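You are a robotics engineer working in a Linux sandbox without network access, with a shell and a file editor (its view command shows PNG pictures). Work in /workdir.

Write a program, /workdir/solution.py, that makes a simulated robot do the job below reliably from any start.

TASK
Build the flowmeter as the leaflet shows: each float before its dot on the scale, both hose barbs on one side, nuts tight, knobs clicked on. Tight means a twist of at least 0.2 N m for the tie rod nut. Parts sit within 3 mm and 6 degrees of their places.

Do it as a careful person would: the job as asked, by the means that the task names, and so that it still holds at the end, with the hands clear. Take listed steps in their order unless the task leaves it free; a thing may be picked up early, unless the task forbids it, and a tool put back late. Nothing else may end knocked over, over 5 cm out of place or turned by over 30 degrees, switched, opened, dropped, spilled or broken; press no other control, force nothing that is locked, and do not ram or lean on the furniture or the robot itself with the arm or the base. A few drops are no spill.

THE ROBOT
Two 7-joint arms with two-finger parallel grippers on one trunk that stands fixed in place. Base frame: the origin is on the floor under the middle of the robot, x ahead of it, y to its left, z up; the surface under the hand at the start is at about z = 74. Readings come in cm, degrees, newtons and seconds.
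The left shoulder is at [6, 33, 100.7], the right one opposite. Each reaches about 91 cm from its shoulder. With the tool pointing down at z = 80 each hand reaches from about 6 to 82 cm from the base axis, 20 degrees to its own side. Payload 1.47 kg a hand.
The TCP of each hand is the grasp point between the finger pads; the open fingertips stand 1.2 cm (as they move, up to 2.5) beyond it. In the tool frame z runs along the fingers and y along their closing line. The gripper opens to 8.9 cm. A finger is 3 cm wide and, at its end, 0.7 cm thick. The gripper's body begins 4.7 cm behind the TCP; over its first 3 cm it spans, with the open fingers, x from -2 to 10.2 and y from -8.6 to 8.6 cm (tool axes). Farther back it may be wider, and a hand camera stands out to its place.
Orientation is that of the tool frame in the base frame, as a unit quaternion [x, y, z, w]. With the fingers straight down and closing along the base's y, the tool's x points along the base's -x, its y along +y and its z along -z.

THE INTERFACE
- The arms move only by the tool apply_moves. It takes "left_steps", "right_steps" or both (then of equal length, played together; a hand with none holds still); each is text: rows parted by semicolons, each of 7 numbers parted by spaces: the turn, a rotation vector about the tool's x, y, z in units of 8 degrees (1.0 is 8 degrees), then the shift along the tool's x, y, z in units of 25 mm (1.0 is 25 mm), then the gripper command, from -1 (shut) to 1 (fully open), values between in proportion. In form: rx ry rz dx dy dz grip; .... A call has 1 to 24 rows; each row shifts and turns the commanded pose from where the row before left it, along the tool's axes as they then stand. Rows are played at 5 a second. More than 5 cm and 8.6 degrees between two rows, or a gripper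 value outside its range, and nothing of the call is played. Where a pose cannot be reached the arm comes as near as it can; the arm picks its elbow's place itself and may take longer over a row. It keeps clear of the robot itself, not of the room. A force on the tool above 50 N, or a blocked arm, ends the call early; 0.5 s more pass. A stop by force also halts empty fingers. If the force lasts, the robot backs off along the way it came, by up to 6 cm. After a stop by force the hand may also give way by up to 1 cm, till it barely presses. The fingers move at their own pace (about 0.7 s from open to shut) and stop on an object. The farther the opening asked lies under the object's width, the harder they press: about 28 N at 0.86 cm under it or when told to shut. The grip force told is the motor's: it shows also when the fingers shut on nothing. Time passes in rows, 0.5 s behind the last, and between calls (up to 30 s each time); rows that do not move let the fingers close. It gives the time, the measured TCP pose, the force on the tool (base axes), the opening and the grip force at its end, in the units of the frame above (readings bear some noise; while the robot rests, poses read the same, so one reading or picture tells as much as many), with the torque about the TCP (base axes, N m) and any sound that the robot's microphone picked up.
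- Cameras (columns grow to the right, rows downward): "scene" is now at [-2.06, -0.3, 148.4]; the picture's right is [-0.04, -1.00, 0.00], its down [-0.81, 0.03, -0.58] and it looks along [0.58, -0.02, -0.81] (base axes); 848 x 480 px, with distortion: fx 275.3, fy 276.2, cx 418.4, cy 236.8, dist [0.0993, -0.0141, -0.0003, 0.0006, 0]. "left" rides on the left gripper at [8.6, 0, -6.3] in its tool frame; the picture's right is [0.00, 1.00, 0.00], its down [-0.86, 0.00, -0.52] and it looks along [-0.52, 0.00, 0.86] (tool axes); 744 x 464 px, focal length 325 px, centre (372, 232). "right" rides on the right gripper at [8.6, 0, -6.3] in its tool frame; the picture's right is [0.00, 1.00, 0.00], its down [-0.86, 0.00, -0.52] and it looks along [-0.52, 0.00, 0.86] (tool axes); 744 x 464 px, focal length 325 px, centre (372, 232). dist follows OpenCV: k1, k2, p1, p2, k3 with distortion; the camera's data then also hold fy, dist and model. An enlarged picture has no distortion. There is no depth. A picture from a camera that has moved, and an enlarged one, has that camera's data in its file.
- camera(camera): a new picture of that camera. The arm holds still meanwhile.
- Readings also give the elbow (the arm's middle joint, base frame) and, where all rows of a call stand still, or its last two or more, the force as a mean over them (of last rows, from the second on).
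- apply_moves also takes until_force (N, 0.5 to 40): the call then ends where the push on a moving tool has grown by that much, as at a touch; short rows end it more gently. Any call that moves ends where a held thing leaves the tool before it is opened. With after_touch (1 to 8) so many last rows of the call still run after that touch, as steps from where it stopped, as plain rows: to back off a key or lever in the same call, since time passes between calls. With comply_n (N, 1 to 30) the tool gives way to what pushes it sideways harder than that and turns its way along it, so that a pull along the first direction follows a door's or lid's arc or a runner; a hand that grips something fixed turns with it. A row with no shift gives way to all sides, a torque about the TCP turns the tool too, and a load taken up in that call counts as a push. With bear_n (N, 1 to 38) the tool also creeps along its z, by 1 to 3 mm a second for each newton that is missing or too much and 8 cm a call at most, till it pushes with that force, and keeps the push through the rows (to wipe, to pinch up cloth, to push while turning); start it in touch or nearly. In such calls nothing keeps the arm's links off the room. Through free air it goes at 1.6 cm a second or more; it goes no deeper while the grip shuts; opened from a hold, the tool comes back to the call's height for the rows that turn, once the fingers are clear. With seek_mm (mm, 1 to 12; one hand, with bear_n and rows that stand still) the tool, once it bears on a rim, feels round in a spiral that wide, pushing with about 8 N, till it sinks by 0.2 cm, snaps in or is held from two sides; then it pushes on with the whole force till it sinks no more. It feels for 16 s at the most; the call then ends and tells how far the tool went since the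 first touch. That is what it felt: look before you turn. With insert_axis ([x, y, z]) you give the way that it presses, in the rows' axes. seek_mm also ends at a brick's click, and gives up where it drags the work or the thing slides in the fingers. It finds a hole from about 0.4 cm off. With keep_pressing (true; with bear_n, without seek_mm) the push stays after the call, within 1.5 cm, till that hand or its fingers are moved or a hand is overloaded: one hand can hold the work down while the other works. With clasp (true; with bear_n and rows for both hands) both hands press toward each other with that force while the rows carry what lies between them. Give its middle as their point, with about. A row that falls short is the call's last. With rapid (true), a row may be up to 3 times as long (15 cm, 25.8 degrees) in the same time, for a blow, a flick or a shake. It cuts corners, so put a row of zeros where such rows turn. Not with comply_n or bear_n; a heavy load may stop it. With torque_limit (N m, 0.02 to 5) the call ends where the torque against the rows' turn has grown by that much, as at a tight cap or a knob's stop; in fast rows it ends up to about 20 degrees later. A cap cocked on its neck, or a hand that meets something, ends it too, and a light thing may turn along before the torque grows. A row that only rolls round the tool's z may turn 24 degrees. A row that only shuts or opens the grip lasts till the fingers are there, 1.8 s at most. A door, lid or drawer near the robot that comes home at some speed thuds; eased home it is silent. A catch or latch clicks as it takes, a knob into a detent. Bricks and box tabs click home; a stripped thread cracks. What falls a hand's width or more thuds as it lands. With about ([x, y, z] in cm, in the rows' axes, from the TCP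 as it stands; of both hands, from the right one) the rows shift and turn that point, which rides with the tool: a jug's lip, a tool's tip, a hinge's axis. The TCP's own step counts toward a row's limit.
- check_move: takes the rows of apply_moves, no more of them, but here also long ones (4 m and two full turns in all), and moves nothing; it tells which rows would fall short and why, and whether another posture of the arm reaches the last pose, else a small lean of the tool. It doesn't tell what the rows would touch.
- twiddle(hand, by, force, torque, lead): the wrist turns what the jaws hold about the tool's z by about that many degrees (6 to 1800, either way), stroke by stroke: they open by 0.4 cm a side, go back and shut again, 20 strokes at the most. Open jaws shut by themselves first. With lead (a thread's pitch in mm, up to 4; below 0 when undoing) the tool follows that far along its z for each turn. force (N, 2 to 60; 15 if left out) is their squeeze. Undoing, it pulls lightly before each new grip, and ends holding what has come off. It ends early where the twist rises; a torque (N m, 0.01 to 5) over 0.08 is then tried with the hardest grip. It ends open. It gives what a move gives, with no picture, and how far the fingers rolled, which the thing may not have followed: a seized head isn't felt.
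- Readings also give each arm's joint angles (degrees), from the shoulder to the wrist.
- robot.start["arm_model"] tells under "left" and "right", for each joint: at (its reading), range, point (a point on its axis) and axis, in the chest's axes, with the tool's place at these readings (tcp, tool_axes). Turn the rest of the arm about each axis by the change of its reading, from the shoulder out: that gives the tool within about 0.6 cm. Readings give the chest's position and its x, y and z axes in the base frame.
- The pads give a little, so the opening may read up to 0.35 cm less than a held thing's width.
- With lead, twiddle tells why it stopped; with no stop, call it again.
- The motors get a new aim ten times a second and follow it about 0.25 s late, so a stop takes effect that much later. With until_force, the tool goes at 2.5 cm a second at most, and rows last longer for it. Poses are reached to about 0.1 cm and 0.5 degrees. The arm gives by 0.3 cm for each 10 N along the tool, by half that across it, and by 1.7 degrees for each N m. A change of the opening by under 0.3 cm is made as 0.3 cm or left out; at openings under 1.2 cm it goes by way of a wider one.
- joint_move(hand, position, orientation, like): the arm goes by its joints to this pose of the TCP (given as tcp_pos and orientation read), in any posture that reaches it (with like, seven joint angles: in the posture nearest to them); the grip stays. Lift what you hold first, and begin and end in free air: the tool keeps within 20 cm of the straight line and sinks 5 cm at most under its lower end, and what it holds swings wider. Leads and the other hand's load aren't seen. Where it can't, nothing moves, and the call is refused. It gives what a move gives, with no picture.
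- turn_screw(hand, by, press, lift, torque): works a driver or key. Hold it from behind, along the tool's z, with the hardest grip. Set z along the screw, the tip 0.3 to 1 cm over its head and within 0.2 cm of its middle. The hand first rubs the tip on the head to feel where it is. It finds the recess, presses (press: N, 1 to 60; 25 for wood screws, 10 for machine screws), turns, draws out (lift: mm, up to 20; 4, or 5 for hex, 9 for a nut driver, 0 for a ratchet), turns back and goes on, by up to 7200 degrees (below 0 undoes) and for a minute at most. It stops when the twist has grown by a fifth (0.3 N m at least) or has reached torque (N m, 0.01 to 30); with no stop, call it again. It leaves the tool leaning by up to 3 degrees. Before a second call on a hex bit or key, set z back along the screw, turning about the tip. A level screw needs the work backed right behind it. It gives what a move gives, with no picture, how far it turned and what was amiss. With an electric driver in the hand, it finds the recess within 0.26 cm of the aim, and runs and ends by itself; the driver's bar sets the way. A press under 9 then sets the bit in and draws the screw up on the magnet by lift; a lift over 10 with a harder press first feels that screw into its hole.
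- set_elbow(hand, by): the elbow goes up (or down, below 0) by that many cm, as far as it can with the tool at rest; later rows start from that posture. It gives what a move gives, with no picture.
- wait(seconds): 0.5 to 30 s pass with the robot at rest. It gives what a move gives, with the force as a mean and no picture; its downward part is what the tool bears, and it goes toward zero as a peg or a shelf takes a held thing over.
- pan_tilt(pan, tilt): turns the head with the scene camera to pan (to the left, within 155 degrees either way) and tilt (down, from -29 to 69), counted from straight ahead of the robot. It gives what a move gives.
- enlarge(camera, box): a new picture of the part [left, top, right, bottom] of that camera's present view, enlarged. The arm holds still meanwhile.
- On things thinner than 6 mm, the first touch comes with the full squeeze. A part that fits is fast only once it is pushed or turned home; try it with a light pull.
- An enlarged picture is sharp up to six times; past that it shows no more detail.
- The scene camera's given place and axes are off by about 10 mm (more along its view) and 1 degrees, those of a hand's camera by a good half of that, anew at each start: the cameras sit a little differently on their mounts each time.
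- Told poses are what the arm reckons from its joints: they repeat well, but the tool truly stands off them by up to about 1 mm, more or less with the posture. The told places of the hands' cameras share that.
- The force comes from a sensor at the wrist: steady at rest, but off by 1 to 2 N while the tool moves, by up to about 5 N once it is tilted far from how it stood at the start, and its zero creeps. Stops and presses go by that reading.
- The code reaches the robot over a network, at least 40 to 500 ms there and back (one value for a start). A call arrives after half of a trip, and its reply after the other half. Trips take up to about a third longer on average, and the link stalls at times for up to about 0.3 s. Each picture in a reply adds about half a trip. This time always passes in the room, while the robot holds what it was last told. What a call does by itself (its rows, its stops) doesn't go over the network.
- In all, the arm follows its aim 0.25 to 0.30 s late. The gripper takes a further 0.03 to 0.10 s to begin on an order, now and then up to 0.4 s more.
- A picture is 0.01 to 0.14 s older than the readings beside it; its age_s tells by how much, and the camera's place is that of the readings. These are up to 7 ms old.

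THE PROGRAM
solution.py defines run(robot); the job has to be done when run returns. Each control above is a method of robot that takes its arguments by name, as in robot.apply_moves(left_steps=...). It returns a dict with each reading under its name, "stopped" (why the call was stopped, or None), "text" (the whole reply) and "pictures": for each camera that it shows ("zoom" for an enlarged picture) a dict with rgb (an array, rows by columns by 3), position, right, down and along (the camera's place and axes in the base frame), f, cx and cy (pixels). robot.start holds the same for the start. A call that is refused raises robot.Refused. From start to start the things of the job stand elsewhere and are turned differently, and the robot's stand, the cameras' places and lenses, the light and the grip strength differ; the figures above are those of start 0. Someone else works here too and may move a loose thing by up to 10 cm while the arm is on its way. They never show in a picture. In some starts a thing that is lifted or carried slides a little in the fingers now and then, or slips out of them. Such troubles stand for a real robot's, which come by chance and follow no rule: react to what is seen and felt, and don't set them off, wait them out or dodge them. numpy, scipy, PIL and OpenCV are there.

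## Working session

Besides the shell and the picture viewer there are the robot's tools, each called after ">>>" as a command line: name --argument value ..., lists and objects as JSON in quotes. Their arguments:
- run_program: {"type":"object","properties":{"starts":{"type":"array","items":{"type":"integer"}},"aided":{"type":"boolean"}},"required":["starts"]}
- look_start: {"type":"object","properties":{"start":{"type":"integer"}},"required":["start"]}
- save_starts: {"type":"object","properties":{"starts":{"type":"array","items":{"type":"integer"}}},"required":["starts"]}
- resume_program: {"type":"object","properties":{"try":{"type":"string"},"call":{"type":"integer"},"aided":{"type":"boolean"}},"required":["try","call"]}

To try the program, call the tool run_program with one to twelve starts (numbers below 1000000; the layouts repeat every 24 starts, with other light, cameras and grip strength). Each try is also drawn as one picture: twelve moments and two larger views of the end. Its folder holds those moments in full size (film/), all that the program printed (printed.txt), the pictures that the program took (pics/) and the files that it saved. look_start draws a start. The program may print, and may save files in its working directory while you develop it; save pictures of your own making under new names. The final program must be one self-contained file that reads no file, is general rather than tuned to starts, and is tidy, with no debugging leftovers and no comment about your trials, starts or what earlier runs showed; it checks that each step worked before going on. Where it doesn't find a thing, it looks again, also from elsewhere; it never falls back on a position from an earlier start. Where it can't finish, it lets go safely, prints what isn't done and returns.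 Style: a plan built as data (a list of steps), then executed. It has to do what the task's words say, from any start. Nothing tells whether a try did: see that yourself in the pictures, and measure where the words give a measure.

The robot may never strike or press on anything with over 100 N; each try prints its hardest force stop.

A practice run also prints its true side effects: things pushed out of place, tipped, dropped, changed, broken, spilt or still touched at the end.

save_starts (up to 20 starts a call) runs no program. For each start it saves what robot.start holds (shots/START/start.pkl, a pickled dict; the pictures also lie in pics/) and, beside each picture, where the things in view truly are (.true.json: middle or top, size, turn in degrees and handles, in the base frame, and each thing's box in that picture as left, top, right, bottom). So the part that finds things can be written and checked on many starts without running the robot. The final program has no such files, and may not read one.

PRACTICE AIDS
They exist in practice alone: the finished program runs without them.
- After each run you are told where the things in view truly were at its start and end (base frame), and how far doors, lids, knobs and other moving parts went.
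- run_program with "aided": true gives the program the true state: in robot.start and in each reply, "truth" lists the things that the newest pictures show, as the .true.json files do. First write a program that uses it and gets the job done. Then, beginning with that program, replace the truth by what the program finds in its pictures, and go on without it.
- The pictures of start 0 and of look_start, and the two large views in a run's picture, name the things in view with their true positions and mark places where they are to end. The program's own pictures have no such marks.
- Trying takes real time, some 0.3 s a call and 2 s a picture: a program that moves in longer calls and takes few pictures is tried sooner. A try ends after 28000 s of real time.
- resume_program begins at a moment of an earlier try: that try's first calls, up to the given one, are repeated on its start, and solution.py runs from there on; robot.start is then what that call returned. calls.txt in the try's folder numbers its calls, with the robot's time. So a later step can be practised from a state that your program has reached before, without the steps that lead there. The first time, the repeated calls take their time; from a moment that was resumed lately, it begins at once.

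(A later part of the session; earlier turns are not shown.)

```bash
cd /workdir && cat src/04* src/05*
```

```text
# ---------------------------------------------------------------- finding things

CELL = 0.75
GROUND_SHAPE = (220, 320)
GROUND = grid(CELL * np.arange(GROUND_SHAPE[0]) - 35, CELL * np.arange(GROUND_SHAPE[1]) - 120, [TABLE])
FLAT_DOUBT = np.array([1.0, 1.0, 0, 0, 0, 3.0])


def placed(things):
    return [(thing.kind.shape, thing.pose) for thing in things]


def likely_poses(views, kind, cells, count):
    """Poses on the given cells of the ground at which the colours best suit a large thing."""
    headings = np.arange(0, 360 / len(kind.headings), 6)
    scores = np.ones((len(headings), len(cells)))
    for points, colours in kind.patches:
        heights, layer = np.unique(points[:, 2], return_inverse=True)
        seen = np.array([[view.lookup(view.colours, GROUND + height * Z) for height in heights] for view in views])
        shares = ((((seen & colours) > 0).sum(0) + 0.12) / ((seen > 0).sum(0) + 0.3)).astype(np.float32)
        for score, heading in zip(scores, headings):
            steps = np.round(carry(turn(Z, heading), points) / CELL).astype(int)
            offsets = layer * len(GROUND) + steps[:, 0] * GROUND_SHAPE[1] + steps[:, 1]
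            score *= np.take(shares, cells + offsets[:, None], mode="clip").mean(0)
    poses = []
    for _ in range(count):
        way, cell = np.unravel_index(np.argmax(scores), scores.shape)
        poses.append(flat(*GROUND[cells[cell]], headings[way]))
        near = np.linalg.norm(GROUND[cells] - GROUND[cells[cell]], axis=1) < 2.5
        scores[np.ix_(np.abs(wrap(headings - headings[way])) < 20, near)] = 0
    return poses


def showing(views, kind, pose):
    """In how many of the views, in shares, a thing shows the colour that tells which way round it stands."""
    points, colours = kind.tell
    return sum(((view.lookup(view.picture.colours, carry(pose, points)) & colours) > 0).mean() for view in views)


def without_glare(colours):
    """The colours, with the white patches that shine on brass counted as gold."""
    count, labels = cv2.connectedComponents((colours == WHITE).astype(np.uint8))
    grown = cv2.dilate(labels.astype(np.float32), np.ones((9, 9))).astype(int)
    ring = (grown > 0) & (labels == 0)
    golden = np.bincount(grown[ring], colours[ring] == GOLD, count) / (np.bincount(grown[ring], minlength=count) + 1)
    return np.where(golden[labels] > 0.3, GOLD, colours).astype(np.uint8)


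def blobs(view):
    """The small round parts that stand out from the table, each as (thing standing upright, pixels of its hull)."""
    found, colours = [], without_glare(view.colours)
    disc = cv2.getStructuringElement(cv2.MORPH_ELLIPSE, (3, 3))
    grain = int(max(1, 0.12 * view.scale(view.at_height(view.size / 2, TABLE))))
    for colour in (GREEN, BLUE, RED, GOLD, NEUTRAL):
        mask = cv2.morphologyEx(((colours & colour) > 0).astype(np.uint8), cv2.MORPH_OPEN, disc, iterations=grain)
        for contour in cv2.findContours(mask, cv2.RETR_EXTERNAL, cv2.CHAIN_APPROX_SIMPLE)[0]:
            hull = cv2.convexHull(contour)
            moments = cv2.moments(hull)
            if moments["m00"] < 10:
                continue
            pixel = np.array([moments["m10"], moments["m01"]]) / moments["m00"]
            inner = colours[cv2.fillConvexPoly(np.zeros_like(mask), hull, 1) > 0]
            hue = colour if colour != NEUTRAL else WHITE if (inner == WHITE).mean() > 0.15 else DARK
            things = [Thing(kind, frame(view.at_height(pixel, TABLE + kind.shape.middle[2]) - kind.shape.middle))
                      for kind in SMALL if kind.colour == hue]
            area = moments["m00"] + cv2.arcLength(hull, True) / 2
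            misfits = [np.log(area / cv2.contourArea(cv2.convexHull(view.project(
                carry(thing.pose, thing.kind.shape.hulls[0])).astype(np.float32)))) for thing in things]
            best = int(np.argmin(np.abs(misfits)))
            thing, scale = things[best], view.scale(things[best].middle)
            if not -0.9 < misfits[best] < 0.9 or scale < 3.5:
                continue
            rim = np.vstack([segment(a, b, 2)[0] for a, b in zip(hull[:, 0], np.roll(hull[:, 0], 1, 0))])
            ring = view.at_height(rim + unit(rim - pixel) * (2 + 0.6 * scale), TABLE)
            if (view.lookup(view.colours, ring) == TAN).mean() > 0.55:
                found.append((thing, hull))
                blank = pixel + (hull[:, 0] - pixel) * 1.2 + unit(hull[:, 0] - pixel) * 2
                cv2.fillConvexPoly(colours, np.round(blank).astype(np.int32), 0)
    return found


def resting(kind, stance, x, y, heading=0.0):
    """The pose of a round part that stands (0), lies (90) or stands on its head (180) with its middle over x, y."""
    height = kind.shape.high[0] if stance == 90 else kind.shape.middle[2]
    return flat(x, y, TABLE + height, heading) @ turn(Y, stance) @ frame(-kind.shape.middle)


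def stance_of(pose):
    return 90 * round(angle_between(pose[:3, 2], Z) / 90)


def examine(view, thing, hull):
    """Which part a blob in a close view is, and how it rests. Gives (kind, fit), or None."""
    blob = cv2.fillConvexPoly(np.zeros(view.size[::-1], np.uint8), hull, 1) > 0
    pixel, results = view.project(thing.middle), []

    def overlap(kind, pose):
        covered = view.silhouette([(kind.shape, pose)])
        return (covered & blob).sum() / (covered | blob).sum()

    for kind in (kind for kind in SMALL if kind.colour == thing.kind.colour):
        for stance, odds in ((0, 0.03), (180, 0.0), (90, -0.03)):
            spot = view.at_height(pixel, carry(resting(kind, stance, 0, 0), kind.shape.middle)[2])[:2]
            guesses = [resting(kind, stance, *spot, heading) for heading in range(0, 360 if stance == 90 else 1, 20)]
            guess = max(guesses, key=lambda pose: overlap(kind, pose))
            if overlap(kind, guess) < 0.35:
                continue
            pivot = frame(carry(guess, kind.shape.middle))
            for flip in (0, 180) if stance == 90 else (0,):
                start = pivot @ turn(Z, flip) @ inverse(pivot) @ guess
                found = fit([view], kind.shape, start, (0.6, 0.6, 0, 0, 0, 16 * (stance == 90)),
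                            (0, 0, 0.08, 0, 0, 0), pivot, tries=2)
                results.append((found.support + 0.4 * overlap(kind, found.pose) + odds, kind, found))
    _, kind, found = max(results, key=lambda result: result[0], default=(0, None, None))
    return (kind, found) if found and found.support > 0.4 else None


class Bench:
    """What is known of the table and of the things on it."""

    def __init__(self):
        self.things = []
        self.bare = np.zeros(len(GROUND), bool)
        self.rim = np.array([[0, 0, 1e3]])
        self.dots = {}  # for each column, the float that the scale's dot asks for

    def one(self, kind):
        return next((thing for thing in self.things if thing.kind is kind), None)

    def loose(self, kind):
        return [thing for thing in self.things if thing.kind is kind and not thing.seat
                and not any(other.lost for other in (thing, thing.on) if other)]

    def occupant(self, seat):
        return next((thing for thing in self.things if thing.seat and thing.seat.place == seat.place), None)

    def riders(self, thing):
        return [other for other in self.things if other.on is thing]

    def whole(self, thing):
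        """The shape of a thing together with all that stands on it."""
        return thing.kind.shape.joined([(rider.kind.shape, inverse(thing.pose) @ rider.pose)
                                        for rider in self.riders(thing)])

    def move(self, thing, pose):
        for rider in self.riders(thing):
            rider.pose = pose @ inverse(thing.pose) @ rider.pose
        thing.pose, thing.lost = pose, False

    def inland(self, points):
        """How far inside the table's rim each point lies."""
        return -(points[..., :2] @ self.rim[:, :2].T + self.rim[:, 2]).max(-1)

    def cloud(self, without=()):
        return np.vstack([np.zeros((0, 3))] + [carry(thing.pose, thing.kind.shape.cloud)
                                               for thing in self.things if thing not in without])

    def update(self, views):
        """Takes in wide views of the table as it is now."""
        for view in views:
            self.bare |= (view.lookup(view.colours, GROUND) == TAN) & (view.scale(GROUND) > 3.5)
        solid = cv2.morphologyEx(self.bare.reshape(GROUND_SHAPE).astype(np.uint8), cv2.MORPH_OPEN, np.ones((4, 4)))
        _, labels, stats, _ = cv2.connectedComponentsWithStats(solid)
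        if len(stats) < 2:
            return
        self.rim = ConvexHull(GROUND[labels.ravel() == 1 + np.argmax(stats[1:, cv2.CC_STAT_AREA]), :2]).equations
        for kind in LARGE:
            self.locate(kind, views)
        for view in views:
            self.note_small(view)
        if self.loose(SCALE) and not self.dots:
            self.read_scale(self.one(SCALE), views)

    def read_scale(self, scale, views):
        seen = np.array([view.lookup(view.picture.colours, carry(scale.pose, DOTS + offset))
                         for view in views for offset in grid((-0.3, 0, 0.3), [0], (-0.3, 0, 0.3))])
        votes = np.array([(seen == kind.colour).sum(0) for kind in FLOATS])
        if votes.max(0).min() >= 4 and len(set(votes.argmax(0))) == len(FLOATS):
            self.dots = {x: FLOATS[index] for x, index in zip(COLUMNS, votes.argmax(0))}

    def locate(self, kind, views):
        """Confirms a large thing where it was, or else searches for it."""
        known = self.one(kind)
        if known and known.seat:
            return
        others = [thing for thing in self.things if not thing.kind.colour and not thing.lost
                  and known not in (thing, thing.on or thing)]
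        views = [view.behind(placed(others)) for view in views]
        shape = self.whole(known) if known else kind.shape.joined([(held.shape, pose) for held, pose in kind.holds])
        if known and not known.lost:
            found = fit(views, shape, known.pose, FLAT_DOUBT / 2, tries=1)
            if found.support > 0.5 and found.tested > 150:
                self.move(known, found.pose)
            if found.support > 0.4 or found.tested < 150:
                return
            known.lost = True
        fits = []
        for guess in likely_poses(views, kind, np.flatnonzero(self.inland(GROUND) > -3), 3):
            rough = fit(views, shape, guess, 1.5 * FLAT_DOUBT, tries=2)
            fits += [fit(views, shape, rough.pose @ turn(Z, heading), FLAT_DOUBT / 2, tries=1)
                     for heading in kind.headings[1:] if not kind.tell] + [rough]
            if max(found.support for found in fits) > 0.7:
                break
        found = max(fits, key=lambda found: found.support * min(1, found.tested / 150))
        lead = showing(views, kind, found.pose) - showing(views, kind, found.pose @ turn(Z, 180)) if kind.tell else 1
        log("locate", kind.name, *fits, round(lead, 2))  # DEV
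        if found.support < 0.5 or found.tested < 150 or abs(lead) < 0.45:
            return
        pose = found.pose @ turn(Z, 180 * (lead < 0))
        if known:
            self.move(known, pose)
        else:
            thing = Thing(kind, pose)
            self.things += [thing] + [Thing(held, pose @ place, thing) for held, place in kind.holds]

    def note_small(self, view):
        """Forgets the small parts whose places the view shows bare, and notes those that it shows. Gives its blobs."""
        view = view.behind(placed(thing for thing in self.things if not thing.kind.colour and not thing.lost))
        found = [(thing, hull) for thing, hull in blobs(view) if self.inland(thing.middle) > 0.5]
        for thing in [thing for thing in self.things if thing.kind.colour and not thing.on]:
            core = thing.middle + grid((-0.3, 0, 0.3), (-0.3, 0, 0.3), [0])
            if (view.lookup(view.colours, core) == TAN).all() and view.scale(thing.middle) > 3.5:
                self.things.remove(thing)
        noted = []
        for thing, hull in found:
            same = [other for other in self.things if other.kind.colour and not other.on
                    and np.linalg.norm(other.middle - thing.middle) < 1.6]
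            if not (same and same[0].kind.colour == thing.kind.colour
                    and np.linalg.norm(same[0].middle - thing.middle) < 0.6):
                self.things = [other for other in self.things if other not in same] + [thing]
                same = [thing]
            noted.append((same[0], hull))
        return noted


# ---------------------------------------------------------------- the arm's joints

JOINT_MARGIN = 8.0
FULL_STRETCH = 63.5


class Chain:
    """The joints of one arm. Postures are arrays of seven angles; all methods take many at once."""

    def __init__(self, model, chest):
        self.at, self.range = np.array(model["at"]), np.array(model["range"])
        self.points = carry(chest, model["point"])
        self.axes = unit(np.array(model["axis"]) @ chest[:3, :3].T)
        self.tool = chest @ frame(model["tcp"], Rotation.from_matrix(np.transpose(model["tool_axes"])).as_matrix())
        self.shoulder = self.points[0]
        self.cross = np.array([np.cross(np.eye(3), axis) for axis in self.axes])

    def forward(self, postures):
        """The tool's poses, and each joint's point and axis."""
        count = len(postures)
        rotation, offset = np.tile(np.eye(3), (count, 1, 1)), np.zeros((count, 3))
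        points, axes = np.empty((count, 7, 3)), np.empty((count, 7, 3))
        angles = np.radians(postures - self.at)[..., None, None]
        sin, cos = np.sin(angles), np.cos(angles)
        for k, cross in enumerate(self.cross):
            points[:, k], axes[:, k] = rotation @ self.points[k] + offset, rotation @ self.axes[k]
            rotation = rotation @ (np.eye(3) + sin[:, k] * cross + (1 - cos[:, k]) * cross @ cross)
            offset = points[:, k] - rotation @ self.points[k]
        poses = np.tile(np.eye(4), (count, 1, 1))
        poses[:, :3, :3], poses[:, :3, 3] = rotation, offset
        return poses @ self.tool, points, axes

    def solve(self, poses, seeds=None):
        """Postures with the elbow up for these poses, and the strain of each: infinite if it is out of reach."""
        poses = np.asarray(poses).reshape(-1, 4, 4)
        if seeds is None:
            away = poses[:, :3, 3] - 20 * poses[:, :3, 2] - self.shoulder
            postures = np.tile([0.0, 10.0, 0.0, 100.0, 0.0, 80.0, 0.0], (len(poses), 1))
            postures[:, 0] = np.degrees(np.arctan2(away[:, 1], away[:, 0])) * np.sign(self.axes[0, 2])
            tool, _, axes = self.forward(postures)
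            wanted = poses[:, :3, 0]
            postures[:, 6] = np.degrees(np.arctan2((np.cross(tool[:, :3, 0], wanted) * axes[:, 6]).sum(1),
                                                   (tool[:, :3, 0] * wanted).sum(1)))
        else:
            postures = np.array(np.broadcast_to(seeds, (len(poses), 7)), float)
        low, high = self.range[:, 0] + JOINT_MARGIN, self.range[:, 1] - JOINT_MARGIN
        for count in range(30):
            tool, points, axes = self.forward(postures)
            error = np.hstack([poses[:, :3, 3] - tool[:, :3, 3], 20 * np.radians(rotation_vector(
                poses[:, :3, :3] @ tool[:, :3, :3].transpose(0, 2, 1)))])
            size = np.linalg.norm(error, axis=1)
            if size.max() < 0.02 and count > 5:
                break
            slopes = np.concatenate([np.cross(axes, tool[:, None, :3, 3] - points), 20 * axes], axis=2)
            back = slopes @ np.linalg.inv(slopes.transpose(0, 2, 1) @ slopes + 2 * np.eye(6))
            pull = -np.radians(postures) * (0, 0, 0.6, 0, 0.15, 0, 0) * (count < 18 and seeds is None)
            wish = error * np.minimum(1, 15 / (size + 1e-9))[:, None] - np.einsum("nji,nj->ni", slopes, pull)
            postures += np.degrees(np.clip(np.einsum("nji,ni->nj", back, wish) + pull, -0.5, 0.5))
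            postures[:, 6] = wrap(postures[:, 6])
            postures[:, :6] = np.clip(postures[:, :6], low[:6], high[:6])
        stretch = np.linalg.norm(points[:, 4] - self.shoulder, axis=1)
        spare = np.minimum(postures - low, high - postures)
        strain = 2 * (np.maximum(stretch - 55, 0) / 8) ** 2 + (np.maximum(1 - spare[:, 3:] / 45, 0) ** 2).sum(1)
        reached = (size < 0.1) & (stretch < FULL_STRETCH) & (spare[:, 6] > 15)
        return postures, np.where(reached, strain + (postures[:, 4] / 90) ** 2, np.inf)
```

```bash
cd /workdir && cat src/06*
```

```text
# ---------------------------------------------------------------- planning

SPINS = np.array([turn(Z, angle) for angle in range(0, 360, 15)])
LOOK_HEIGHT, ROD_LOOK_HEIGHT = 4.5, 7.0
SIDESTEPS = np.vstack([[0, 0]] + [circle(radius, 0, 100)[0][:, :2] for radius in (3, 6, 10, 15)])
PAD_EDGE = np.vstack([grid(spaced(-1.57, 1.57, 0.3), [0], [0]), grid((-1.57, 1.57), [0], spaced(-3, 0, 0.3))])


@dataclass
class Goal:
    """A part is to be let go in one of these poses. It comes from above. The other fields are as for a Seat."""
    poses: np.ndarray
    level: float = TABLE
    rim: float = np.inf
    lean: float = 65.0
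    firm: bool = True
    push: float = 3.0
    entry: float = 0.4  # how far it goes down after it meets what takes it
    slack: float = 1.0  # how much higher it may come to rest
    seat: Seat = None

    @property
    def hover(self):
        return self.entry + 2.2


@dataclass
class Transfer:
    """One hand takes a thing at the pose pick, carries it in the pose hold, and lets it go at the pose place."""
    cost: float
    arm: "Arm"
    thing: Thing
    hold: np.ndarray
    pick: np.ndarray
    place: np.ndarray
    goal: Goal


@dataclass
class Course:
    """A tow of the base: the rod's x, the bearing and the length. Things in the way must first leave the ground."""
    rod: float
    bearing: float
    length: float
    arm: "Arm"
    grip: np.ndarray
    in_the_way: list
    ground: np.ndarray


def spun(kind, pose):
    """The poses that are the same to a part and leave the fingers' closing line level."""
    poses = pose @ SPINS if kind.round else pose[None]
    return poses[np.abs(poses[:, 2, 1]) < max(0.2, np.abs(poses[:, 2, 1]).min() + 0.01)]


def seat_goal(seat, base):
    entry = seat.mouth - seat.place[2] - seat.drop
    return Goal(spun(seat.kind, base @ shift(*seat.place) @ shift(z=seat.drop)), base[2, 3] + seat.level, seat.rim,
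                seat.lean, seat.firm, seat.push, entry, np.clip(0.45 * entry, 0.3, 0.45), seat)


def lean_of(poses):
    return np.degrees(np.arccos(np.clip(-poses[..., 2, 2], -1, 1)))


def alike(poses, pose, angle):
    """Which of the poses are near that pose and turned from it by less than the angle."""
    return ((np.linalg.norm(poses[:, :3, 3] - pose[:3, 3], axis=1) < 9)
            & (np.linalg.norm(rotation_vector(inverse(pose) @ poses), axis=1) < angle))


class Space:
    """The room that things, the table and the robot's shoulders leave to an arm."""

    def __init__(self, bench, arms, without=()):
        self.things = bench.cloud(without)
        column = cylinder(10, 62, 108).surface(2.5)
        self.cloud = np.vstack([self.things] + [column + arm.chain.shoulder * (1, 1, 0) for arm in arms])

    def gap(self, shape, pose, above=-np.inf, within=3.0):
        """How near a shape comes to anything that is higher than above."""
        points = self.cloud[(np.linalg.norm(self.cloud - carry(pose, shape.middle), axis=1) < shape.radius + within)
                            & (self.cloud[:, 2] > above)]
        points = (points - pose[:3, 3]) @ pose[:3, :3]
        points = points[np.all((points > shape.low - within) & (points < shape.high + within), axis=1)]
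        to_table = carry(pose, shape.corners)[:, 2].min() - TABLE if above < TABLE - 1 else within
        return min(shape.distance(points).min(initial=within), to_table)

    def arm_gap(self, chain, posture):
        """How near the forearm and the wrist come to things or to the table."""
        joints = chain.forward(posture[None])[1][0]
        centres = joints[4] + spaced(0, 1, 0.34)[:, None] * (joints[3] - joints[4])
        to_things = np.linalg.norm(self.things[::5, None] - centres, axis=2).min(initial=20)
        return min(to_things, centres[:, 2].min() - TABLE) - 6.5

    def at_work(self, pose, opening):
        """The hand's least gap where it comes straight down to work. The fingers may come close to what is below."""
        tips = carry(pose, fingers(opening).corners)[:, 2].min()
        return min(self.gap(fingers(opening), pose, above=tips - 0.05), self.gap(BODY, pose) - 0.6)

    def under_way(self, pose, opening, load):
        """The least gap of the hand and of what it holds."""
        shapes = [(fingers(opening), pose), (BODY, pose)] + ([(load.kind.shape, pose @ load.pose)] if load else [])
        return min(self.gap(shape, at) for shape, at in shapes)

    def sight(self, eye, focus):
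        """A cost for things near a line of sight, and for a line that is nearly level."""
        ray, offsets = unit(eye - focus), self.things - focus
        along = offsets @ ray
        amid = (along > 2.2) & (along < np.linalg.norm(eye - focus))
        miss = np.linalg.norm(offsets[amid] - along[amid, None] * ray, axis=1).min(initial=2.0)
        return (2 - miss) ** 2 + (max(0, angle_between(ray, Z) - 65) / 12) ** 2


@dataclass
class Site:
    """Where a hand is to work: its opening, from how much higher it looks first, at what, and an easy lean."""
    opening: float
    raised: float
    focus: np.ndarray
    easy_lean: float
    least_gap: float = 0.05

    @classmethod
    def of_thing(cls, thing):
        return cls(thing.kind.release, LOOK_HEIGHT, carry(thing.pose, np.mean(thing.kind.zone) * Z), 35)

    @classmethod
    def of_goal(cls, goal, kind):
        return cls(kind.release, goal.hover, goal.poses[0, :3, 3] + goal.entry * Z, 22)

    def rate(self, arm, poses, shunned):
        """Postures for these poses of the hand, and their costs. Poses near shunned ones cost more."""
        postures, costs = np.zeros((len(poses), 7)), np.full(len(poses), np.inf)
        near = np.linalg.norm(carry(poses, [-24.7 * Z])[:, 0] - arm.chain.shoulder, axis=1) < FULL_STRETCH + 8
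        if near.any():
            postures[near], low = arm.chain.solve(poses[near])
            costs[near] = (low + arm.chain.solve(shift(z=self.raised) @ poses[near], postures[near])[1]) / 2
        costs += (lean_of(poses) / self.easy_lean) ** 2 + 0.15 * (lean_of(poses) > 3) + 25 * np.abs(poses[:, 2, 1])
        costs += 0.002 * np.abs(postures[:, 6] - arm.posture[6]) + 0.6 * ~alike(poses, arm.aim, 5)
        return postures, costs + 2.0 * sum(alike(poses, pose, 35) for pose in shunned)

    def cheapest(self, space, arm, poses, postures, costs, bound):
        """The best of these poses once the hand's room and view are counted, as (cost, pose)."""
        best = (bound, None)
        for index in np.argsort(costs):
            if costs[index] >= best[0]:
                break
            gap, eye = space.at_work(poses[index], self.opening), (poses[index] @ MOUNT)[:3, 3] + self.raised * Z
            if gap < self.least_gap:
                continue
            cost = costs[index] + 2.5 * max(0, 1.2 - gap) ** 2 + space.sight(eye, self.focus)
            if cost < best[0] and space.arm_gap(arm.chain, postures[index]) > 1.5:
                best = (cost, poses[index])
        return best


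def best_hold(kind, pitch, limits):
    """The hold with that pitch that gets the most of a part between the pads, and that length.

    Each limit (the part's pose, level, rim) keeps the pads above that level within rim of the part's axis.
    """
    pitched = turn(Y, 180 + pitch)
    tips = grid(spaced(-1.6, 1.6, 0.08), [0], spaced(kind.zone[0] - 0.8, kind.zone[1] + 0.6, 0.05))
    edges = tips[:, None] + carry(pitched, PAD_EDGE)
    free = np.ones(len(tips), bool)
    for pose, level, rim in limits:
        free &= ((edges @ pose[2, :3] + pose[2, 3] > level + 0.17) | (np.abs(edges[..., 0]) > rim)).all(1)
    axis = (grid([0], [0], spaced(*kind.zone, 0.05)) - tips[:, None]) @ pitched[:3, :3]
    covered = (np.abs(axis[..., 0]) < 1.35) & (axis[..., 2] < -0.1) & (axis[..., 2] > -3.6)
    lengths = 0.05 * covered.sum(1) * free
    middles = (axis * covered[..., None]).sum(1) / np.maximum(covered.sum(1), 1)[:, None]
    best = np.argmax(np.minimum(lengths, 1) + 0.3 * lengths - 0.2 * np.abs(middles[:, 0]) + 0.05 * middles[:, 2])
    return inverse(frame(tips[best]) @ pitched @ shift(z=-fingertip(kind.width))), lengths[best]


def grips(thing, goal):
    """The ways to hold a thing for a goal, each as (cost, hold, the hand's poses at the start, those at the goal)."""
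    kind, starts = thing.kind, spun(thing.kind, thing.pose)
    if kind in PLATES:
        starts = np.array([thing.pose @ turn(X, roll) for roll in (0, -4.5, 4.5)])
    for flip, pitch in grid((0,) if kind.round else (0, 180), np.arange(-180, 180, 7.5)):
        facing = turn(Z, flip) @ turn(Y, 180 + pitch)
        begin, end = starts[lean_of(starts @ facing) < 65], goal.poses[lean_of(goal.poses @ facing) < goal.lean]
        if not len(begin) or not len(end):
            continue
        hold, length = best_hold(kind, pitch, [(begin[0] @ turn(Z, flip), TABLE, np.inf),
                                               (end[0] @ turn(Z, flip), goal.level, goal.rim)])
        for offset in kind.offsets if length > 0.28 else ():
            held = hold @ turn(Z, flip) @ shift(-offset)
            if BODY.distance(carry(held, kind.shape.cloud)).min() > 0.5:
                cost = 2 * max(0, 1 - length) + 0.1 * abs(offset)
                yield cost, held, begin @ inverse(held), end @ inverse(held)


def plan_route(space, arm, goal, opening):
    """Legs, each a list of poses, that take the hand from where it is to the goal: up, across and down."""
    def gap(pose):
        return space.under_way(pose, opening, arm.load)

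    def climb(pose, posture, height):
        """A pose at that height that is reached in a straight line, and its posture."""
        rise, need = max(0.0, height - pose[2, 3]), np.clip(gap(pose) - 0.35, 0.05, 1.2)
        vias = np.array([shift(*offset, rise) @ pose for offset in SIDESTEPS])
        postures, strain = arm.chain.solve(vias, posture)
        for index in np.argsort(strain + np.linalg.norm(SIDESTEPS, axis=1) / 2)[:min(12, np.isfinite(strain).sum())]:
            shares = spaced(0, 1, 1.5 / (apart(pose, vias[index])[0] + 1e-3))[1:]
            if gap(vias[index]) > 2 and all(gap(between(pose, vias[index], share)) > need for share in shares):
                return vias[index], postures[index]
        return None

    end, strain = arm.chain.solve(goal)
    if np.isinf(strain[0]):
        raise Setback("a pose is out of reach")
    lowest = max(goal[2, 3], arm.aim[2, 3]) if arm.load else TABLE + ROD_TOP + 5
    for height in lowest + np.array([0, 2, 4, 6, 8, 11, 14, 17, 21, 26]):
        up, down = climb(arm.aim, arm.posture, height), climb(goal, end[0], height)
        if not up or not down:
            continue
        postures = up[1] + spaced(0, 1, 3 / (np.abs(down[1] - up[1]).max() + 1))[1:, None] * (down[1] - up[1])
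        across = list(arm.chain.forward(postures)[0])[:-1]
        if all(gap(pose) > 2 for pose in across) and all(space.arm_gap(arm.chain, q) > 2 for q in postures[::3]):
            return [[up[0]], across + [down[0]], [goal]]
    raise Setback("there is no free way for the hand")


def tow(rod, bearing, length):
    """How the base moves when the rod at x = rod is drawn along a straight way: the rest follows like a trailer."""
    lag = np.degrees(2 * np.arctan(np.tan(np.radians(bearing / 2)) * np.exp(-length / 16.5)))
    return flat(rod, 0, 0, bearing) @ shift(length * np.sign(rod)) @ turn(Z, -lag) @ shift(-rod)


TOW_LENGTHS = np.arange(2, 21, 2)
TOWS = grid(RODS, range(-105, 106, 15), TOW_LENGTHS)
TOW_MOTIONS = np.array([tow(*row) for row in TOWS])
FOOTPRINT = Box((-11, 11), (-5, 5), (-1, 1))


class Planner:
    """Chooses hands, holds and poses. It avoids hand poses near the shunned ones, which have led to setbacks."""

    def __init__(self, bench, arms):
        self.bench, self.arms, self.shunned = bench, arms, []

    def space(self, *without):
        return Space(self.bench, self.arms, without)

    def nearest_arm(self, point):
        return min(self.arms, key=lambda arm: np.linalg.norm(arm.chain.shoulder - point))

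    def transfer(self, thing, goal, bound=25.0):
        """The best way for one hand to bring a thing to a goal, or None."""
        ways, best, options = list(grips(thing, goal)), None, []
        if not ways:
            return None
        space, start, end = self.space(thing), Site.of_thing(thing), Site.of_goal(goal, thing.kind)
        for arm in self.arms:
            rated = []
            for site, column in ((start, 2), (end, 3)):
                poses = np.concatenate([way[column] for way in ways])
                cuts = np.cumsum([len(way[column]) for way in ways])[:-1]
                rated.append(zip(*(np.split(values, cuts) for values in (poses, *site.rate(arm, poses, self.shunned)))))
            options += [(way[0] + 0.4 * arm.parked, arm, way[1], *ends) for way, *ends in zip(ways, *rated)]
        options.sort(key=lambda option: option[0] + option[3][2].min() + option[4][2].min())
        for cost, arm, hold, picks, places in options:
            if cost + picks[2].min() + places[2].min() >= bound:
                break
            placing, place = end.cheapest(space, arm, *places, bound - cost - picks[2].min())
            if place is not None:
                picking, pick = start.cheapest(space, arm, *picks, bound - cost - placing)
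                if pick is not None:
                    bound = cost + placing + picking
                    best = Transfer(bound, arm, thing, hold, pick, place, goal)
        return best

    def placing(self, arm, goal):
        """The best pose in which a hand lets go of its load at a goal, or None."""
        poses, site = goal.poses @ inverse(arm.load.pose), replace(Site.of_goal(goal, arm.load.kind), least_gap=-0.25)
        poses = poses[lean_of(poses) < goal.lean + 10]
        if len(poses):
            return site.cheapest(self.space(), arm, poses, *site.rate(arm, poses, self.shunned), np.inf)[1]
        return None

    def lookout(self, arm, point, facing=None):
        """A pose of the hand for a close look at a point, on a face with that normal if one is given."""
        poses = np.concatenate([frame(point + height * Z) @ SPINS @ turn(Y, 180 + pitch) @ shift(z=-2.5)
                                for pitch, height in grid((-30, -15, 0, 15, 30), (2.5, 6))])
        if facing is not None:
            poses = poses[np.abs(((poses @ MOUNT)[:, :3, 3] - point) @ facing) > 5]
        site = Site(arm.opening, 0.0, point, 35, 0.8)
        _, pose = site.cheapest(self.space(), arm, poses, *site.rate(arm, poses, self.shunned + [arm.aim]), np.inf)
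        if pose is None:
            raise Setback("there is no room for a close look")
        return pose

    # -- halts on the table

    def halts(self, thing, stance, arms, keep_out=np.zeros((0, 3)), drop=0.0):
        """Goals on bare parts of the table where a thing may be put down, the handiest for these arms first."""
        bench, shape = self.bench, thing.kind.shape
        spots = GROUND[bench.bare & (bench.inland(GROUND) > 3)][::5]
        headings = range(0, 360 if stance == 90 or not thing.kind.round else 1, 30)
        poses = np.array([resting(thing.kind, stance, 0, 0, heading) for heading in headings])
        spine = carry(poses, grid(spaced(shape.low[0], shape.high[0], 3), [0], [0])) + spots[:, None, None]
        taken = cKDTree(np.vstack([bench.cloud([thing])[::3], keep_out])[:, :2])
        room = np.minimum(taken.query(spine[..., :2])[0] - shape.high[1], bench.inland(spine) - 2).min(-1)
        costs = 0.3 * np.maximum(0, 8 - room.max(1)) ** 1.5 + 0.02 * np.linalg.norm(spots - thing.middle, axis=1)
        for arm in arms:
            costs += ((np.linalg.norm((spots - arm.chain.shoulder)[:, :2], axis=1) - 50) / 12) ** 2
        costs[room.max(1) < 2] = np.inf
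        for _ in range(8):
            if np.isfinite(costs).any():
                best = np.argmin(costs)
                costs[np.linalg.norm(spots - spots[best], axis=1) < 6] = np.inf
                roomy = shift(*spots[best, :2], drop) @ poses[room[best] >= np.clip(room[best].max() - 1, 2, 4)]
                yield Goal(np.concatenate([spun(thing.kind, pose) for pose in roomy]), firm=not drop)

    def detour(self, thing, goal):
        """A transfer on the table after which a part can be brought to its goal, or None."""
        now, was = stance_of(thing.pose), thing.pose
        arms = [self.nearest_arm(point) for point in (thing.middle, goal.poses[0, :3, 3])]
        if thing.kind in PLATES:
            return None
        for stance, drop in {0: [(0, 0.0)], 90: [(90, 0.0), (0, 0.7)], 180: [(90, 0.7), (180, 0.0)]}[now]:
            for halt in self.halts(thing, stance, arms, drop=drop):
                options, groups = [], min(6, len(halt.poses)) if stance == 90 or not thing.kind.round else 1
                for poses in np.array_split(halt.poses, groups):
                    if first := self.transfer(thing, replace(halt, poses=poses)):
                        thing.pose = shift(z=-drop) @ first.place @ first.hold
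                        second = self.transfer(thing, goal)
                        thing.pose = was
                        if second or now == 180:
                            options.append((first.cost + (second.cost if second else 25), first))
                if options:
                    return min(options, key=lambda option: option[0])[1]
        return None

    def clearing(self, thing, toward, keep_out):
        """A transfer that takes a thing off the ground that is to be kept free, or None."""
        arms = [self.nearest_arm(point) for point in (thing.middle, toward)]
        transfers = (self.transfer(thing, halt) for halt in self.halts(thing, stance_of(thing.pose), arms, keep_out))
        return next(filter(None, transfers), None)

    # -- drawing the base within reach

    def remoteness(self, poses):
        """For poses of the base: a cost for its rods, columns and slots being far from the arms that serve them."""
        def beyond(points, reach, source=None):
            away = [np.linalg.norm((carry(poses, points) - arm.chain.shoulder)[..., :2], axis=-1)
                    for arm in ([self.nearest_arm(source.middle)] if source else self.arms)]
            return (np.maximum(np.min(away, axis=0) - reach, 0) ** 2).sum(-1)

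        return (beyond(grid(RODS, [0], [0]), 61.5) + beyond(grid(COLUMNS, [0], [0]), 72, self.bench.one(RACK))
                + beyond(grid([0], (-SLOT, SLOT), [0]), 64, self.bench.one(STAND)))

    def tow_series(self, base):
        """Series of one or two rows of TOWS that are worth their effort, the best first, with the things they sweep."""
        others = [thing for thing in self.bench.things if thing is not base and not thing.on]
        outlines = [1.5 * np.unique(np.round(carry(thing.pose, thing.kind.shape.cloud) * (1, 1, 0) / 1.5), axis=0)
                    for thing in others]
        points, firsts = np.vstack(outlines) + TABLE * Z, np.cumsum([0] + [len(outline) for outline in outlines[:-1]])
        tolls = np.array([5 if thing.kind.colour else 12 if thing.kind is BLOCK else 1e4 for thing in others])

        def gaps(poses):
            return np.minimum.reduceat(FOOTPRINT.distance(carry(inverse(poses), points)), firsts, axis=-1)

        def onward(pose, swept):
            """For each tow from a pose: where the base ends, the things swept by then, and the cost of both."""
            poses = pose @ TOW_MOTIONS
            over_the_rim = self.bench.inland(carry(poses, FOOTPRINT.surface(30))).min(1) < 1.5
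            hits = np.column_stack([gaps(poses) < margins, over_the_rim]).reshape(-1, len(TOW_LENGTHS), len(others) + 1)
            hits = np.logical_or.accumulate(hits, axis=1).reshape(len(poses), -1)
            swept = swept | hits[:, :-1]
            return poses, swept, self.remoteness(poses) + swept @ tolls + 1e4 * hits[:, -1]

        margins = np.minimum([10 if thing.kind is LEAFLET else 2.5 for thing in others], gaps(base.pose) - 0.5)
        series, efforts, worth = [], 3 + 0.1 * TOWS[:, 2], self.remoteness(base.pose) - 3
        for first, (pose, swept, cost) in enumerate(zip(*onward(base.pose, False))):
            if swept @ tolls + efforts[first] < worth and cost < 1e4:
                _, both, costs = onward(pose, swept)
                second = np.argmin(costs + efforts)
                series += [(cost + efforts[first], [first], swept),
                           (costs[second] + efforts[first] + efforts[second], [first, second], both[second])]
        return [(TOWS[rows], [thing for thing, hit in zip(others, swept) if hit])
                for cost, rows, swept in sorted(series, key=lambda entry: entry[0]) if cost < worth]

    def course(self, base):
        """The next tow that brings the base nearer, or None if there is no need or no way."""
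        space = self.space()
        for tows, swept in self.tow_series(base)[:20]:
            rod = Thing(ROD, base.pose @ shift(tows[0, 0]))
            way = carry(base.pose @ tow(*tows[0]), tows[0, 0] * X) - rod.pose[:3, 3]
            poses = np.concatenate([begin for _, _, begin, _ in grips(rod, Goal(spun(ROD, rod.pose), lean=50))])
            site, options = replace(Site.of_thing(rod), raised=ROD_LOOK_HEIGHT), []
            for arm in self.arms:
                postures, costs = site.rate(arm, poses, self.shunned)
                costs += site.rate(arm, shift(*way) @ poses, ())[1]
                options.append((*site.cheapest(space, arm, poses, postures, costs, 30.0), arm))
            _, grip, arm = min(options, key=lambda option: option[0])
            if grip is not None:
                passed = [base.pose]
                for x, bearing, length in tows:
                    passed += [passed[-1] @ tow(x, bearing, part) for part in spaced(0, length, 2)]
                ground = carry(np.array(passed), FOOTPRINT.surface(2.0) * (1.1, 1.2, 0)).reshape(-1, 3)
                return Course(*tows[0], arm, grip, swept, ground)
        return None
```

```bash
cd /workdir && cat src/07* src/08*
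```

```text
# ---------------------------------------------------------------- the arms

class Link:
    """The robot's controls, its latest readings and the sounds that it has heard."""

    def __init__(self, robot):
        self.robot, self.readings, self.sounds = robot, dict(robot.start), ""

    def call(self, control, **arguments):
        try:
            reply = getattr(self.robot, control)(**arguments)
        except self.robot.Refused as refusal:
            raise Setback(f"{control} was refused: {refusal}") from refusal
        self.readings.update(reply)
        self.sounds += str(reply.get("heard", ""))
        return reply

    def clicked(self):
        return "snap" in self.sounds or "click" in self.sounds


class Arm:
    """One arm with its gripper and camera."""

    def __init__(self, link, side):
        self.link, self.side = link, side
        start = link.readings
        self.chain = Chain(start["arm_model"][side],
                           frame(start["chest position"], np.transpose(start["chest axes"])))
        self.mount, self.table, self.lens = MOUNT, None, None
        self.aim, self.opening = self.pose, FULL_OPENING  # what it was last told
        self.load = None   # the thing in the fingers, posed in the tool frame
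        self.tries = 0     # how often the load has been taken to a seat
        self.perch = None  # the height from which the hand went down to work
        self.parked = False

    def read(self, name):
        return np.array(self.link.readings[f"{self.side}_{name}"], float)

    @property
    def pose(self):
        return frame(self.read("tcp_pos"), Rotation.from_quat(self.read("orientation")).as_matrix())

    @property
    def posture(self):
        return self.read("joint angles")

    @property
    def width(self):
        return float(self.read("width"))

    def holds(self, kind):
        """Whether the fingers have stopped on a thing of that kind's width."""
        return kind.width - min(0.35, kind.width / 2) < self.width < kind.width + 0.25

    def play(self, targets, **options):
        """Moves by one row to each target. Tells why it was stopped, if it was."""
        for first in range(0, len(targets), 24):
            rows = []
            for target in targets[first:first + 24]:
                change, self.aim = inverse(self.aim) @ target, target
                row = *rotation_vector(change) / 8, *change[:3, 3] / 2.5, 2 * self.opening / FULL_OPENING - 1
                rows.append(" ".join(f"{number:.6f}" for number in row))
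            try:
                stopped = self.link.call("apply_moves", **{f"{self.side}_steps": ";".join(rows)}, **options)["stopped"]
            except Setback:
                self.aim = self.pose
                raise
            if stopped:
                self.aim = self.pose
                return stopped
        return None

    def rows_along(self, poses, step):
        """Evenly spaced targets from the present aim through the poses."""
        poses = [self.aim, *poses]
        marks = np.cumsum([0] + [max(np.divide(apart(a, b), (step, 8))) + 1e-9 for a, b in zip(poses, poses[1:])])
        places = np.interp(spaced(0, marks[-1], 1)[1:], marks, np.arange(len(poses)))
        return [between(poses[k], poses[k + 1], place - k)
                for place, k in zip(places, np.minimum(places.astype(int), len(poses) - 2))]

    def follow(self, *legs, step=4.5):
        """Moves through free air along legs of poses, with a short halt at each corner."""
        start, targets = self.aim, []
        for leg in legs:
            if len(leg) > 1 or max(np.divide(apart(self.aim, leg[0]), (0.05, 0.3))) > 1:
                targets += [self.aim] * bool(targets) + self.rows_along(leg, step)
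                self.aim = targets[-1]
        self.aim = start
        stopped = self.play(targets)
        distance, angle = apart(self.aim, self.pose)
        self.aim = self.pose
        if stopped or distance > 0.7 or angle > 3:
            raise Setback(f"the {self.side} hand did not arrive: {stopped or 'it fell short'}")

    def rise(self, height):
        self.follow([shift(z=height) @ self.aim], step=0.6)

    def back_off(self):
        """Lifts the hand straight up to where it came down from."""
        perch, self.perch = self.perch, None
        if perch and perch > self.aim[2, 3]:
            self.rise(perch - self.aim[2, 3])

    def settle(self, goal, point):
        """Goes to a pose, and trims what is left of the error at a point that rides with the tool."""
        self.follow([goal], step=1.5)
        for _ in range(3):
            error = carry(goal, point) - carry(self.pose, point)
            if np.linalg.norm(error[:2]) < 0.055:
                break
            self.play([shift(*error[:2]) @ self.aim])

    def feel(self, goal, force, step):
        """Moves until the push on the tool has grown by that force. Tells whether it did."""
        return bool(self.play(self.rows_along([goal], step), until_force=force))

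    def grip(self, opening):
        self.opening = opening
        self.play([self.aim])

    def raise_elbow(self):
        """Brings the elbow back up if it has wandered to a side."""
        if abs(self.posture[2]) > 30:
            self.link.call("set_elbow", hand=self.side, by=25)
            self.aim = self.pose

    def camera_at(self, pose):
        return Camera(pose @ self.mount, *self.lens)

    def snap(self, point=None, span=None):
        """A picture: the whole of the camera's view, or enlarged to show span cm around a point."""
        if point is None:
            picture = Picture(self.link.call("camera", camera=self.side)["pictures"][self.side], self.table)
            self.table, self.lens = picture.table, (picture.f, picture.centre, picture.size)
            return picture
        camera = self.camera_at(self.pose)
        half = camera.size * np.clip(span * camera.scale(point) / camera.size[1], 1 / 6, 1) / 2
        middle = np.clip(camera.project(point), half, camera.size - half)
        box = [int(round(edge)) for edge in (*(middle - half), *(middle + half))]
        return Picture(self.link.call("enlarge", camera=self.side, box=box)["pictures"]["zoom"], self.table)

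    def look(self, point=None, span=None):
        """A new view, with the fingers in its way."""
        picture = self.snap(point, span)
        return View(picture, self.pose @ self.mount, [(fingers(round(self.width, 2)), self.pose)])

    def held(self):
        """The load as a list of (shape, pose) pairs."""
        return [(self.load.kind.shape, self.pose @ self.load.pose)] if self.load else []

    def calibrate(self):
        """Finds how the camera sits on the hand from the look of the fingers. Gives a wide view, taken first."""
        wide, pose, width = self.snap(), self.pose, self.width
        self.mount, _ = calibrate([(wide, width)])
        for opening in (3.5, 2.5, 4.5):
            self.grip(opening)
            close = self.snap(carry(self.pose, 1.2 * Z), 5.5)
            self.mount, support = calibrate([(wide, width), (close, self.width)])
            if support > 0.6:
                return View(wide, pose @ self.mount, [(fingers(width), pose)])
        self.mount = MOUNT
        raise Setback(f"the {self.side} camera does not show the fingers clearly")


# ---------------------------------------------------------------- moving about, and looking for things

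STOCK = {BASE: 1, LEAFLET: 1, CUP: 3, TUBE: 3, STOP: 3, GUARD: 1, SCALE: 1, BLOCK: 1, NUT: 2, KNOB: 3,
         **{kind: 1 for kind in FLOATS}}
HIGH = TABLE + 32


class Cell:
    """The two arms at the bench. One of them works while the other is parked."""

    def __init__(self, robot):
        self.link = Link(robot)
        self.arms = [Arm(self.link, side) for side in ("left", "right")]
        self.bench = Bench()
        self.planner = Planner(self.bench, self.arms)
        self.ahead = robot.start["head pan, tilt"][0]
        self.watch = None  # where the latest work was done

    def carriers(self):
        return [arm for arm in self.arms if arm.load]

    def travel(self, arm, goal, opening=None):
        """Takes a hand to a pose by a free way, once the other one is parked. An empty one gets that opening."""
        for other in self.arms:
            if other is not arm:
                self.park(other)
        arm.parked, arm.perch = False, None
        self.move_over(arm, goal, arm.opening if arm.load or opening is None else opening)
        arm.perch = goal[2, 3]

    def move_over(self, arm, goal, opening):
        space = self.planner.space()
        distance, angle = apart(arm.aim, goal)
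        widest = arm.load.kind.width if arm.load else max(opening, arm.opening)
        if distance < 2.5 and angle < 9 and space.under_way(goal, widest, arm.load) > 0.3:
            arm.opening = opening
            arm.follow([goal], step=1.5)
            return
        arm.raise_elbow()
        legs = plan_route(space, arm, goal, widest)
        arm.opening = opening
        arm.follow(*legs)

    def park(self, arm):
        if not arm.parked:
            bearing = self.ahead + 80 * np.sign(arm.chain.shoulder[1])
            spot = flat(*arm.chain.shoulder[:2], HIGH, bearing) @ shift(42) @ turn(X, 180)
            self.move_over(arm, spot, arm.opening)
            arm.parked = True

    def viewpoints(self, arm):
        """Poses over the table from which the hand's camera looks down."""
        poses = np.array([flat(*arm.chain.shoulder[:2], height, bearing) @ shift(reach) @ turn(Y, -lean) @ turn(X, 180)
                          for bearing, reach, lean, height in grid(range(-120, 121, 15), (28, 40, 52, 64), (10, 40),
                                                                   [HIGH])])
        poses = poses[self.bench.inland(poses[:, :3, 3] + 22 * unit(poses[:, :3, 0] * (1, 1, 0))) > 0]
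        return poses[arm.chain.solve(poses)[1] < 1.5] if len(poses) else poses

    def survey(self, done, near=None, views=(), limit=7):
        """Looks at the table from one place after another, most of all near a point, until done() holds."""
        views, cells = list(views), GROUND.reshape(*GROUND_SHAPE, 3)[::4, ::4].reshape(-1, 3)
        for count in range(limit + 1):
            if views:
                self.bench.update(views)
            if done() or count == limit:
                break
            reach = np.min([np.linalg.norm((cells - arm.chain.shoulder)[:, :2], axis=1) for arm in self.arms], axis=0)
            worth = (reach < 88) * np.clip(1 + self.bench.inland(cells) / 12, 0, 1)
            if near is not None:
                worth *= 0.01 + np.exp(-0.5 * (np.linalg.norm((cells - near)[:, :2], axis=1) / 12) ** 2)
            for view in views:
                seen = view.lookup(view.colours, cells) * (view.scale(cells) > 5)
                worth *= np.select([seen == TAN, seen > 0], [0.05, 0.5], 1)
            options = []
            for arm in self.carriers() or self.arms:
                clear = ~arm.camera_at(np.eye(4)).silhouette([(fingers(1.5), np.eye(4))], 10)
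                for pose in self.viewpoints(arm):
                    camera = arm.camera_at(pose)
                    gain = worth @ (camera.lookup(clear, cells) * np.clip(camera.scale(cells) - 5, 0, 3))
                    fresh = all(np.linalg.norm(camera.eye - view.eye) > 9 for view in views)
                    options.append((gain * fresh * (1 - 0.2 * arm.parked), arm, pose))
            _, arm, pose = max(options, key=lambda option: option[0], default=(0, None, None))
            if arm is None:
                raise Setback("the table is not in sight")
            self.travel(arm, pose, 1.5)
            views.append(arm.look().behind(arm.held()))
        return done()

    def accounted_for(self, kind):
        """Whether all things of a kind are known: loose, in a hand or built in."""
        others = [thing for thing in self.bench.things if thing.seat] + [arm.load for arm in self.carriers()]
        return len(self.bench.loose(kind)) + sum(thing.kind is kind for thing in others) >= STOCK[kind]

    def stocked(self):
        return all(map(self.accounted_for, STOCK)) and bool(self.bench.dots)

    def need(self, kind):
        """The loose things of a kind, searched for if none is known."""
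        if not self.bench.loose(kind) and not self.survey(lambda: bool(self.bench.loose(kind)), self.watch):
            raise Setback(f"no {kind.name} is to be found")
        return self.bench.loose(kind)

    def refit(self, thing, views, doubt=FLAT_DOUBT, pivot=None):
        """Measures a large thing anew in close views. If they do not show it there, it counts as lost."""
        others = [other for other in self.bench.things if thing not in (other, other.on)
                  and np.linalg.norm(other.middle - thing.middle) < 30]
        found = fit([view.behind(placed(others)) for view in views], self.bench.whole(thing), thing.pose, doubt,
                    (0, 0, 0.15, 0.25, 0.25, 0), pivot, tries=2)
        log("refit", thing.kind.name, found, inverse(thing.pose) @ found.pose)  # DEV
        if found.support < 0.45 or found.tested < 100:
            thing.lost = True
            raise Setback(f"the {thing.kind.name} is not where it was")
        self.bench.move(thing, found.pose)

    def neighbours(self, thing):
        """What a thing stands on and what else stands there, as (shape, pose) pairs."""
        return placed(other for other in self.bench.things if other is not thing and thing.on in (other, other.on))

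    def inspect(self, arm, thing):
        """Measures a thing from above before it is taken."""
        if thing.kind.colour and not thing.on:
            view = arm.look(thing.middle, 11)
            seen = [(other, hull) for other, hull in self.bench.note_small(view)
                    if other.kind.colour == thing.kind.colour and np.linalg.norm(other.middle - thing.middle) < 4]
            thing, hull = min(seen, key=lambda pair: np.linalg.norm(pair[0].middle - thing.middle),
                              default=(thing, None))
            result = examine(view, thing, hull) if seen else None
            if not result:
                self.bench.things = [other for other in self.bench.things if other is not thing]
                raise Setback(f"the {thing.kind.name} is not where it was")
            log("examine", result[0].name, result[1], result[1].pose)  # DEV
            thing.kind, thing.pose = result[0], result[1].pose
            return thing
        wide = arm.look()
        self.refit(thing.on or thing, [wide])
        if thing.on and thing.kind.round:
            others = self.neighbours(thing)
            close = arm.look(carry(thing.pose, thing.kind.shape.high[2] * Z), 6)
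            found = fit([wide.behind(others), close.behind(others)], thing.kind.shape, thing.pose,
                        (0.4, 0.4, 0, 0, 0, 0), (0, 0, 0.05, 1.5, 1.5, 0))
            log("inspect", thing.kind.name, found, inverse(thing.pose) @ found.pose)  # DEV
            if found.support < 0.35:
                self.bench.things.remove(thing)
                raise Setback(f"the {thing.kind.name} is not where it was")
            thing.pose = found.pose
        return thing
```

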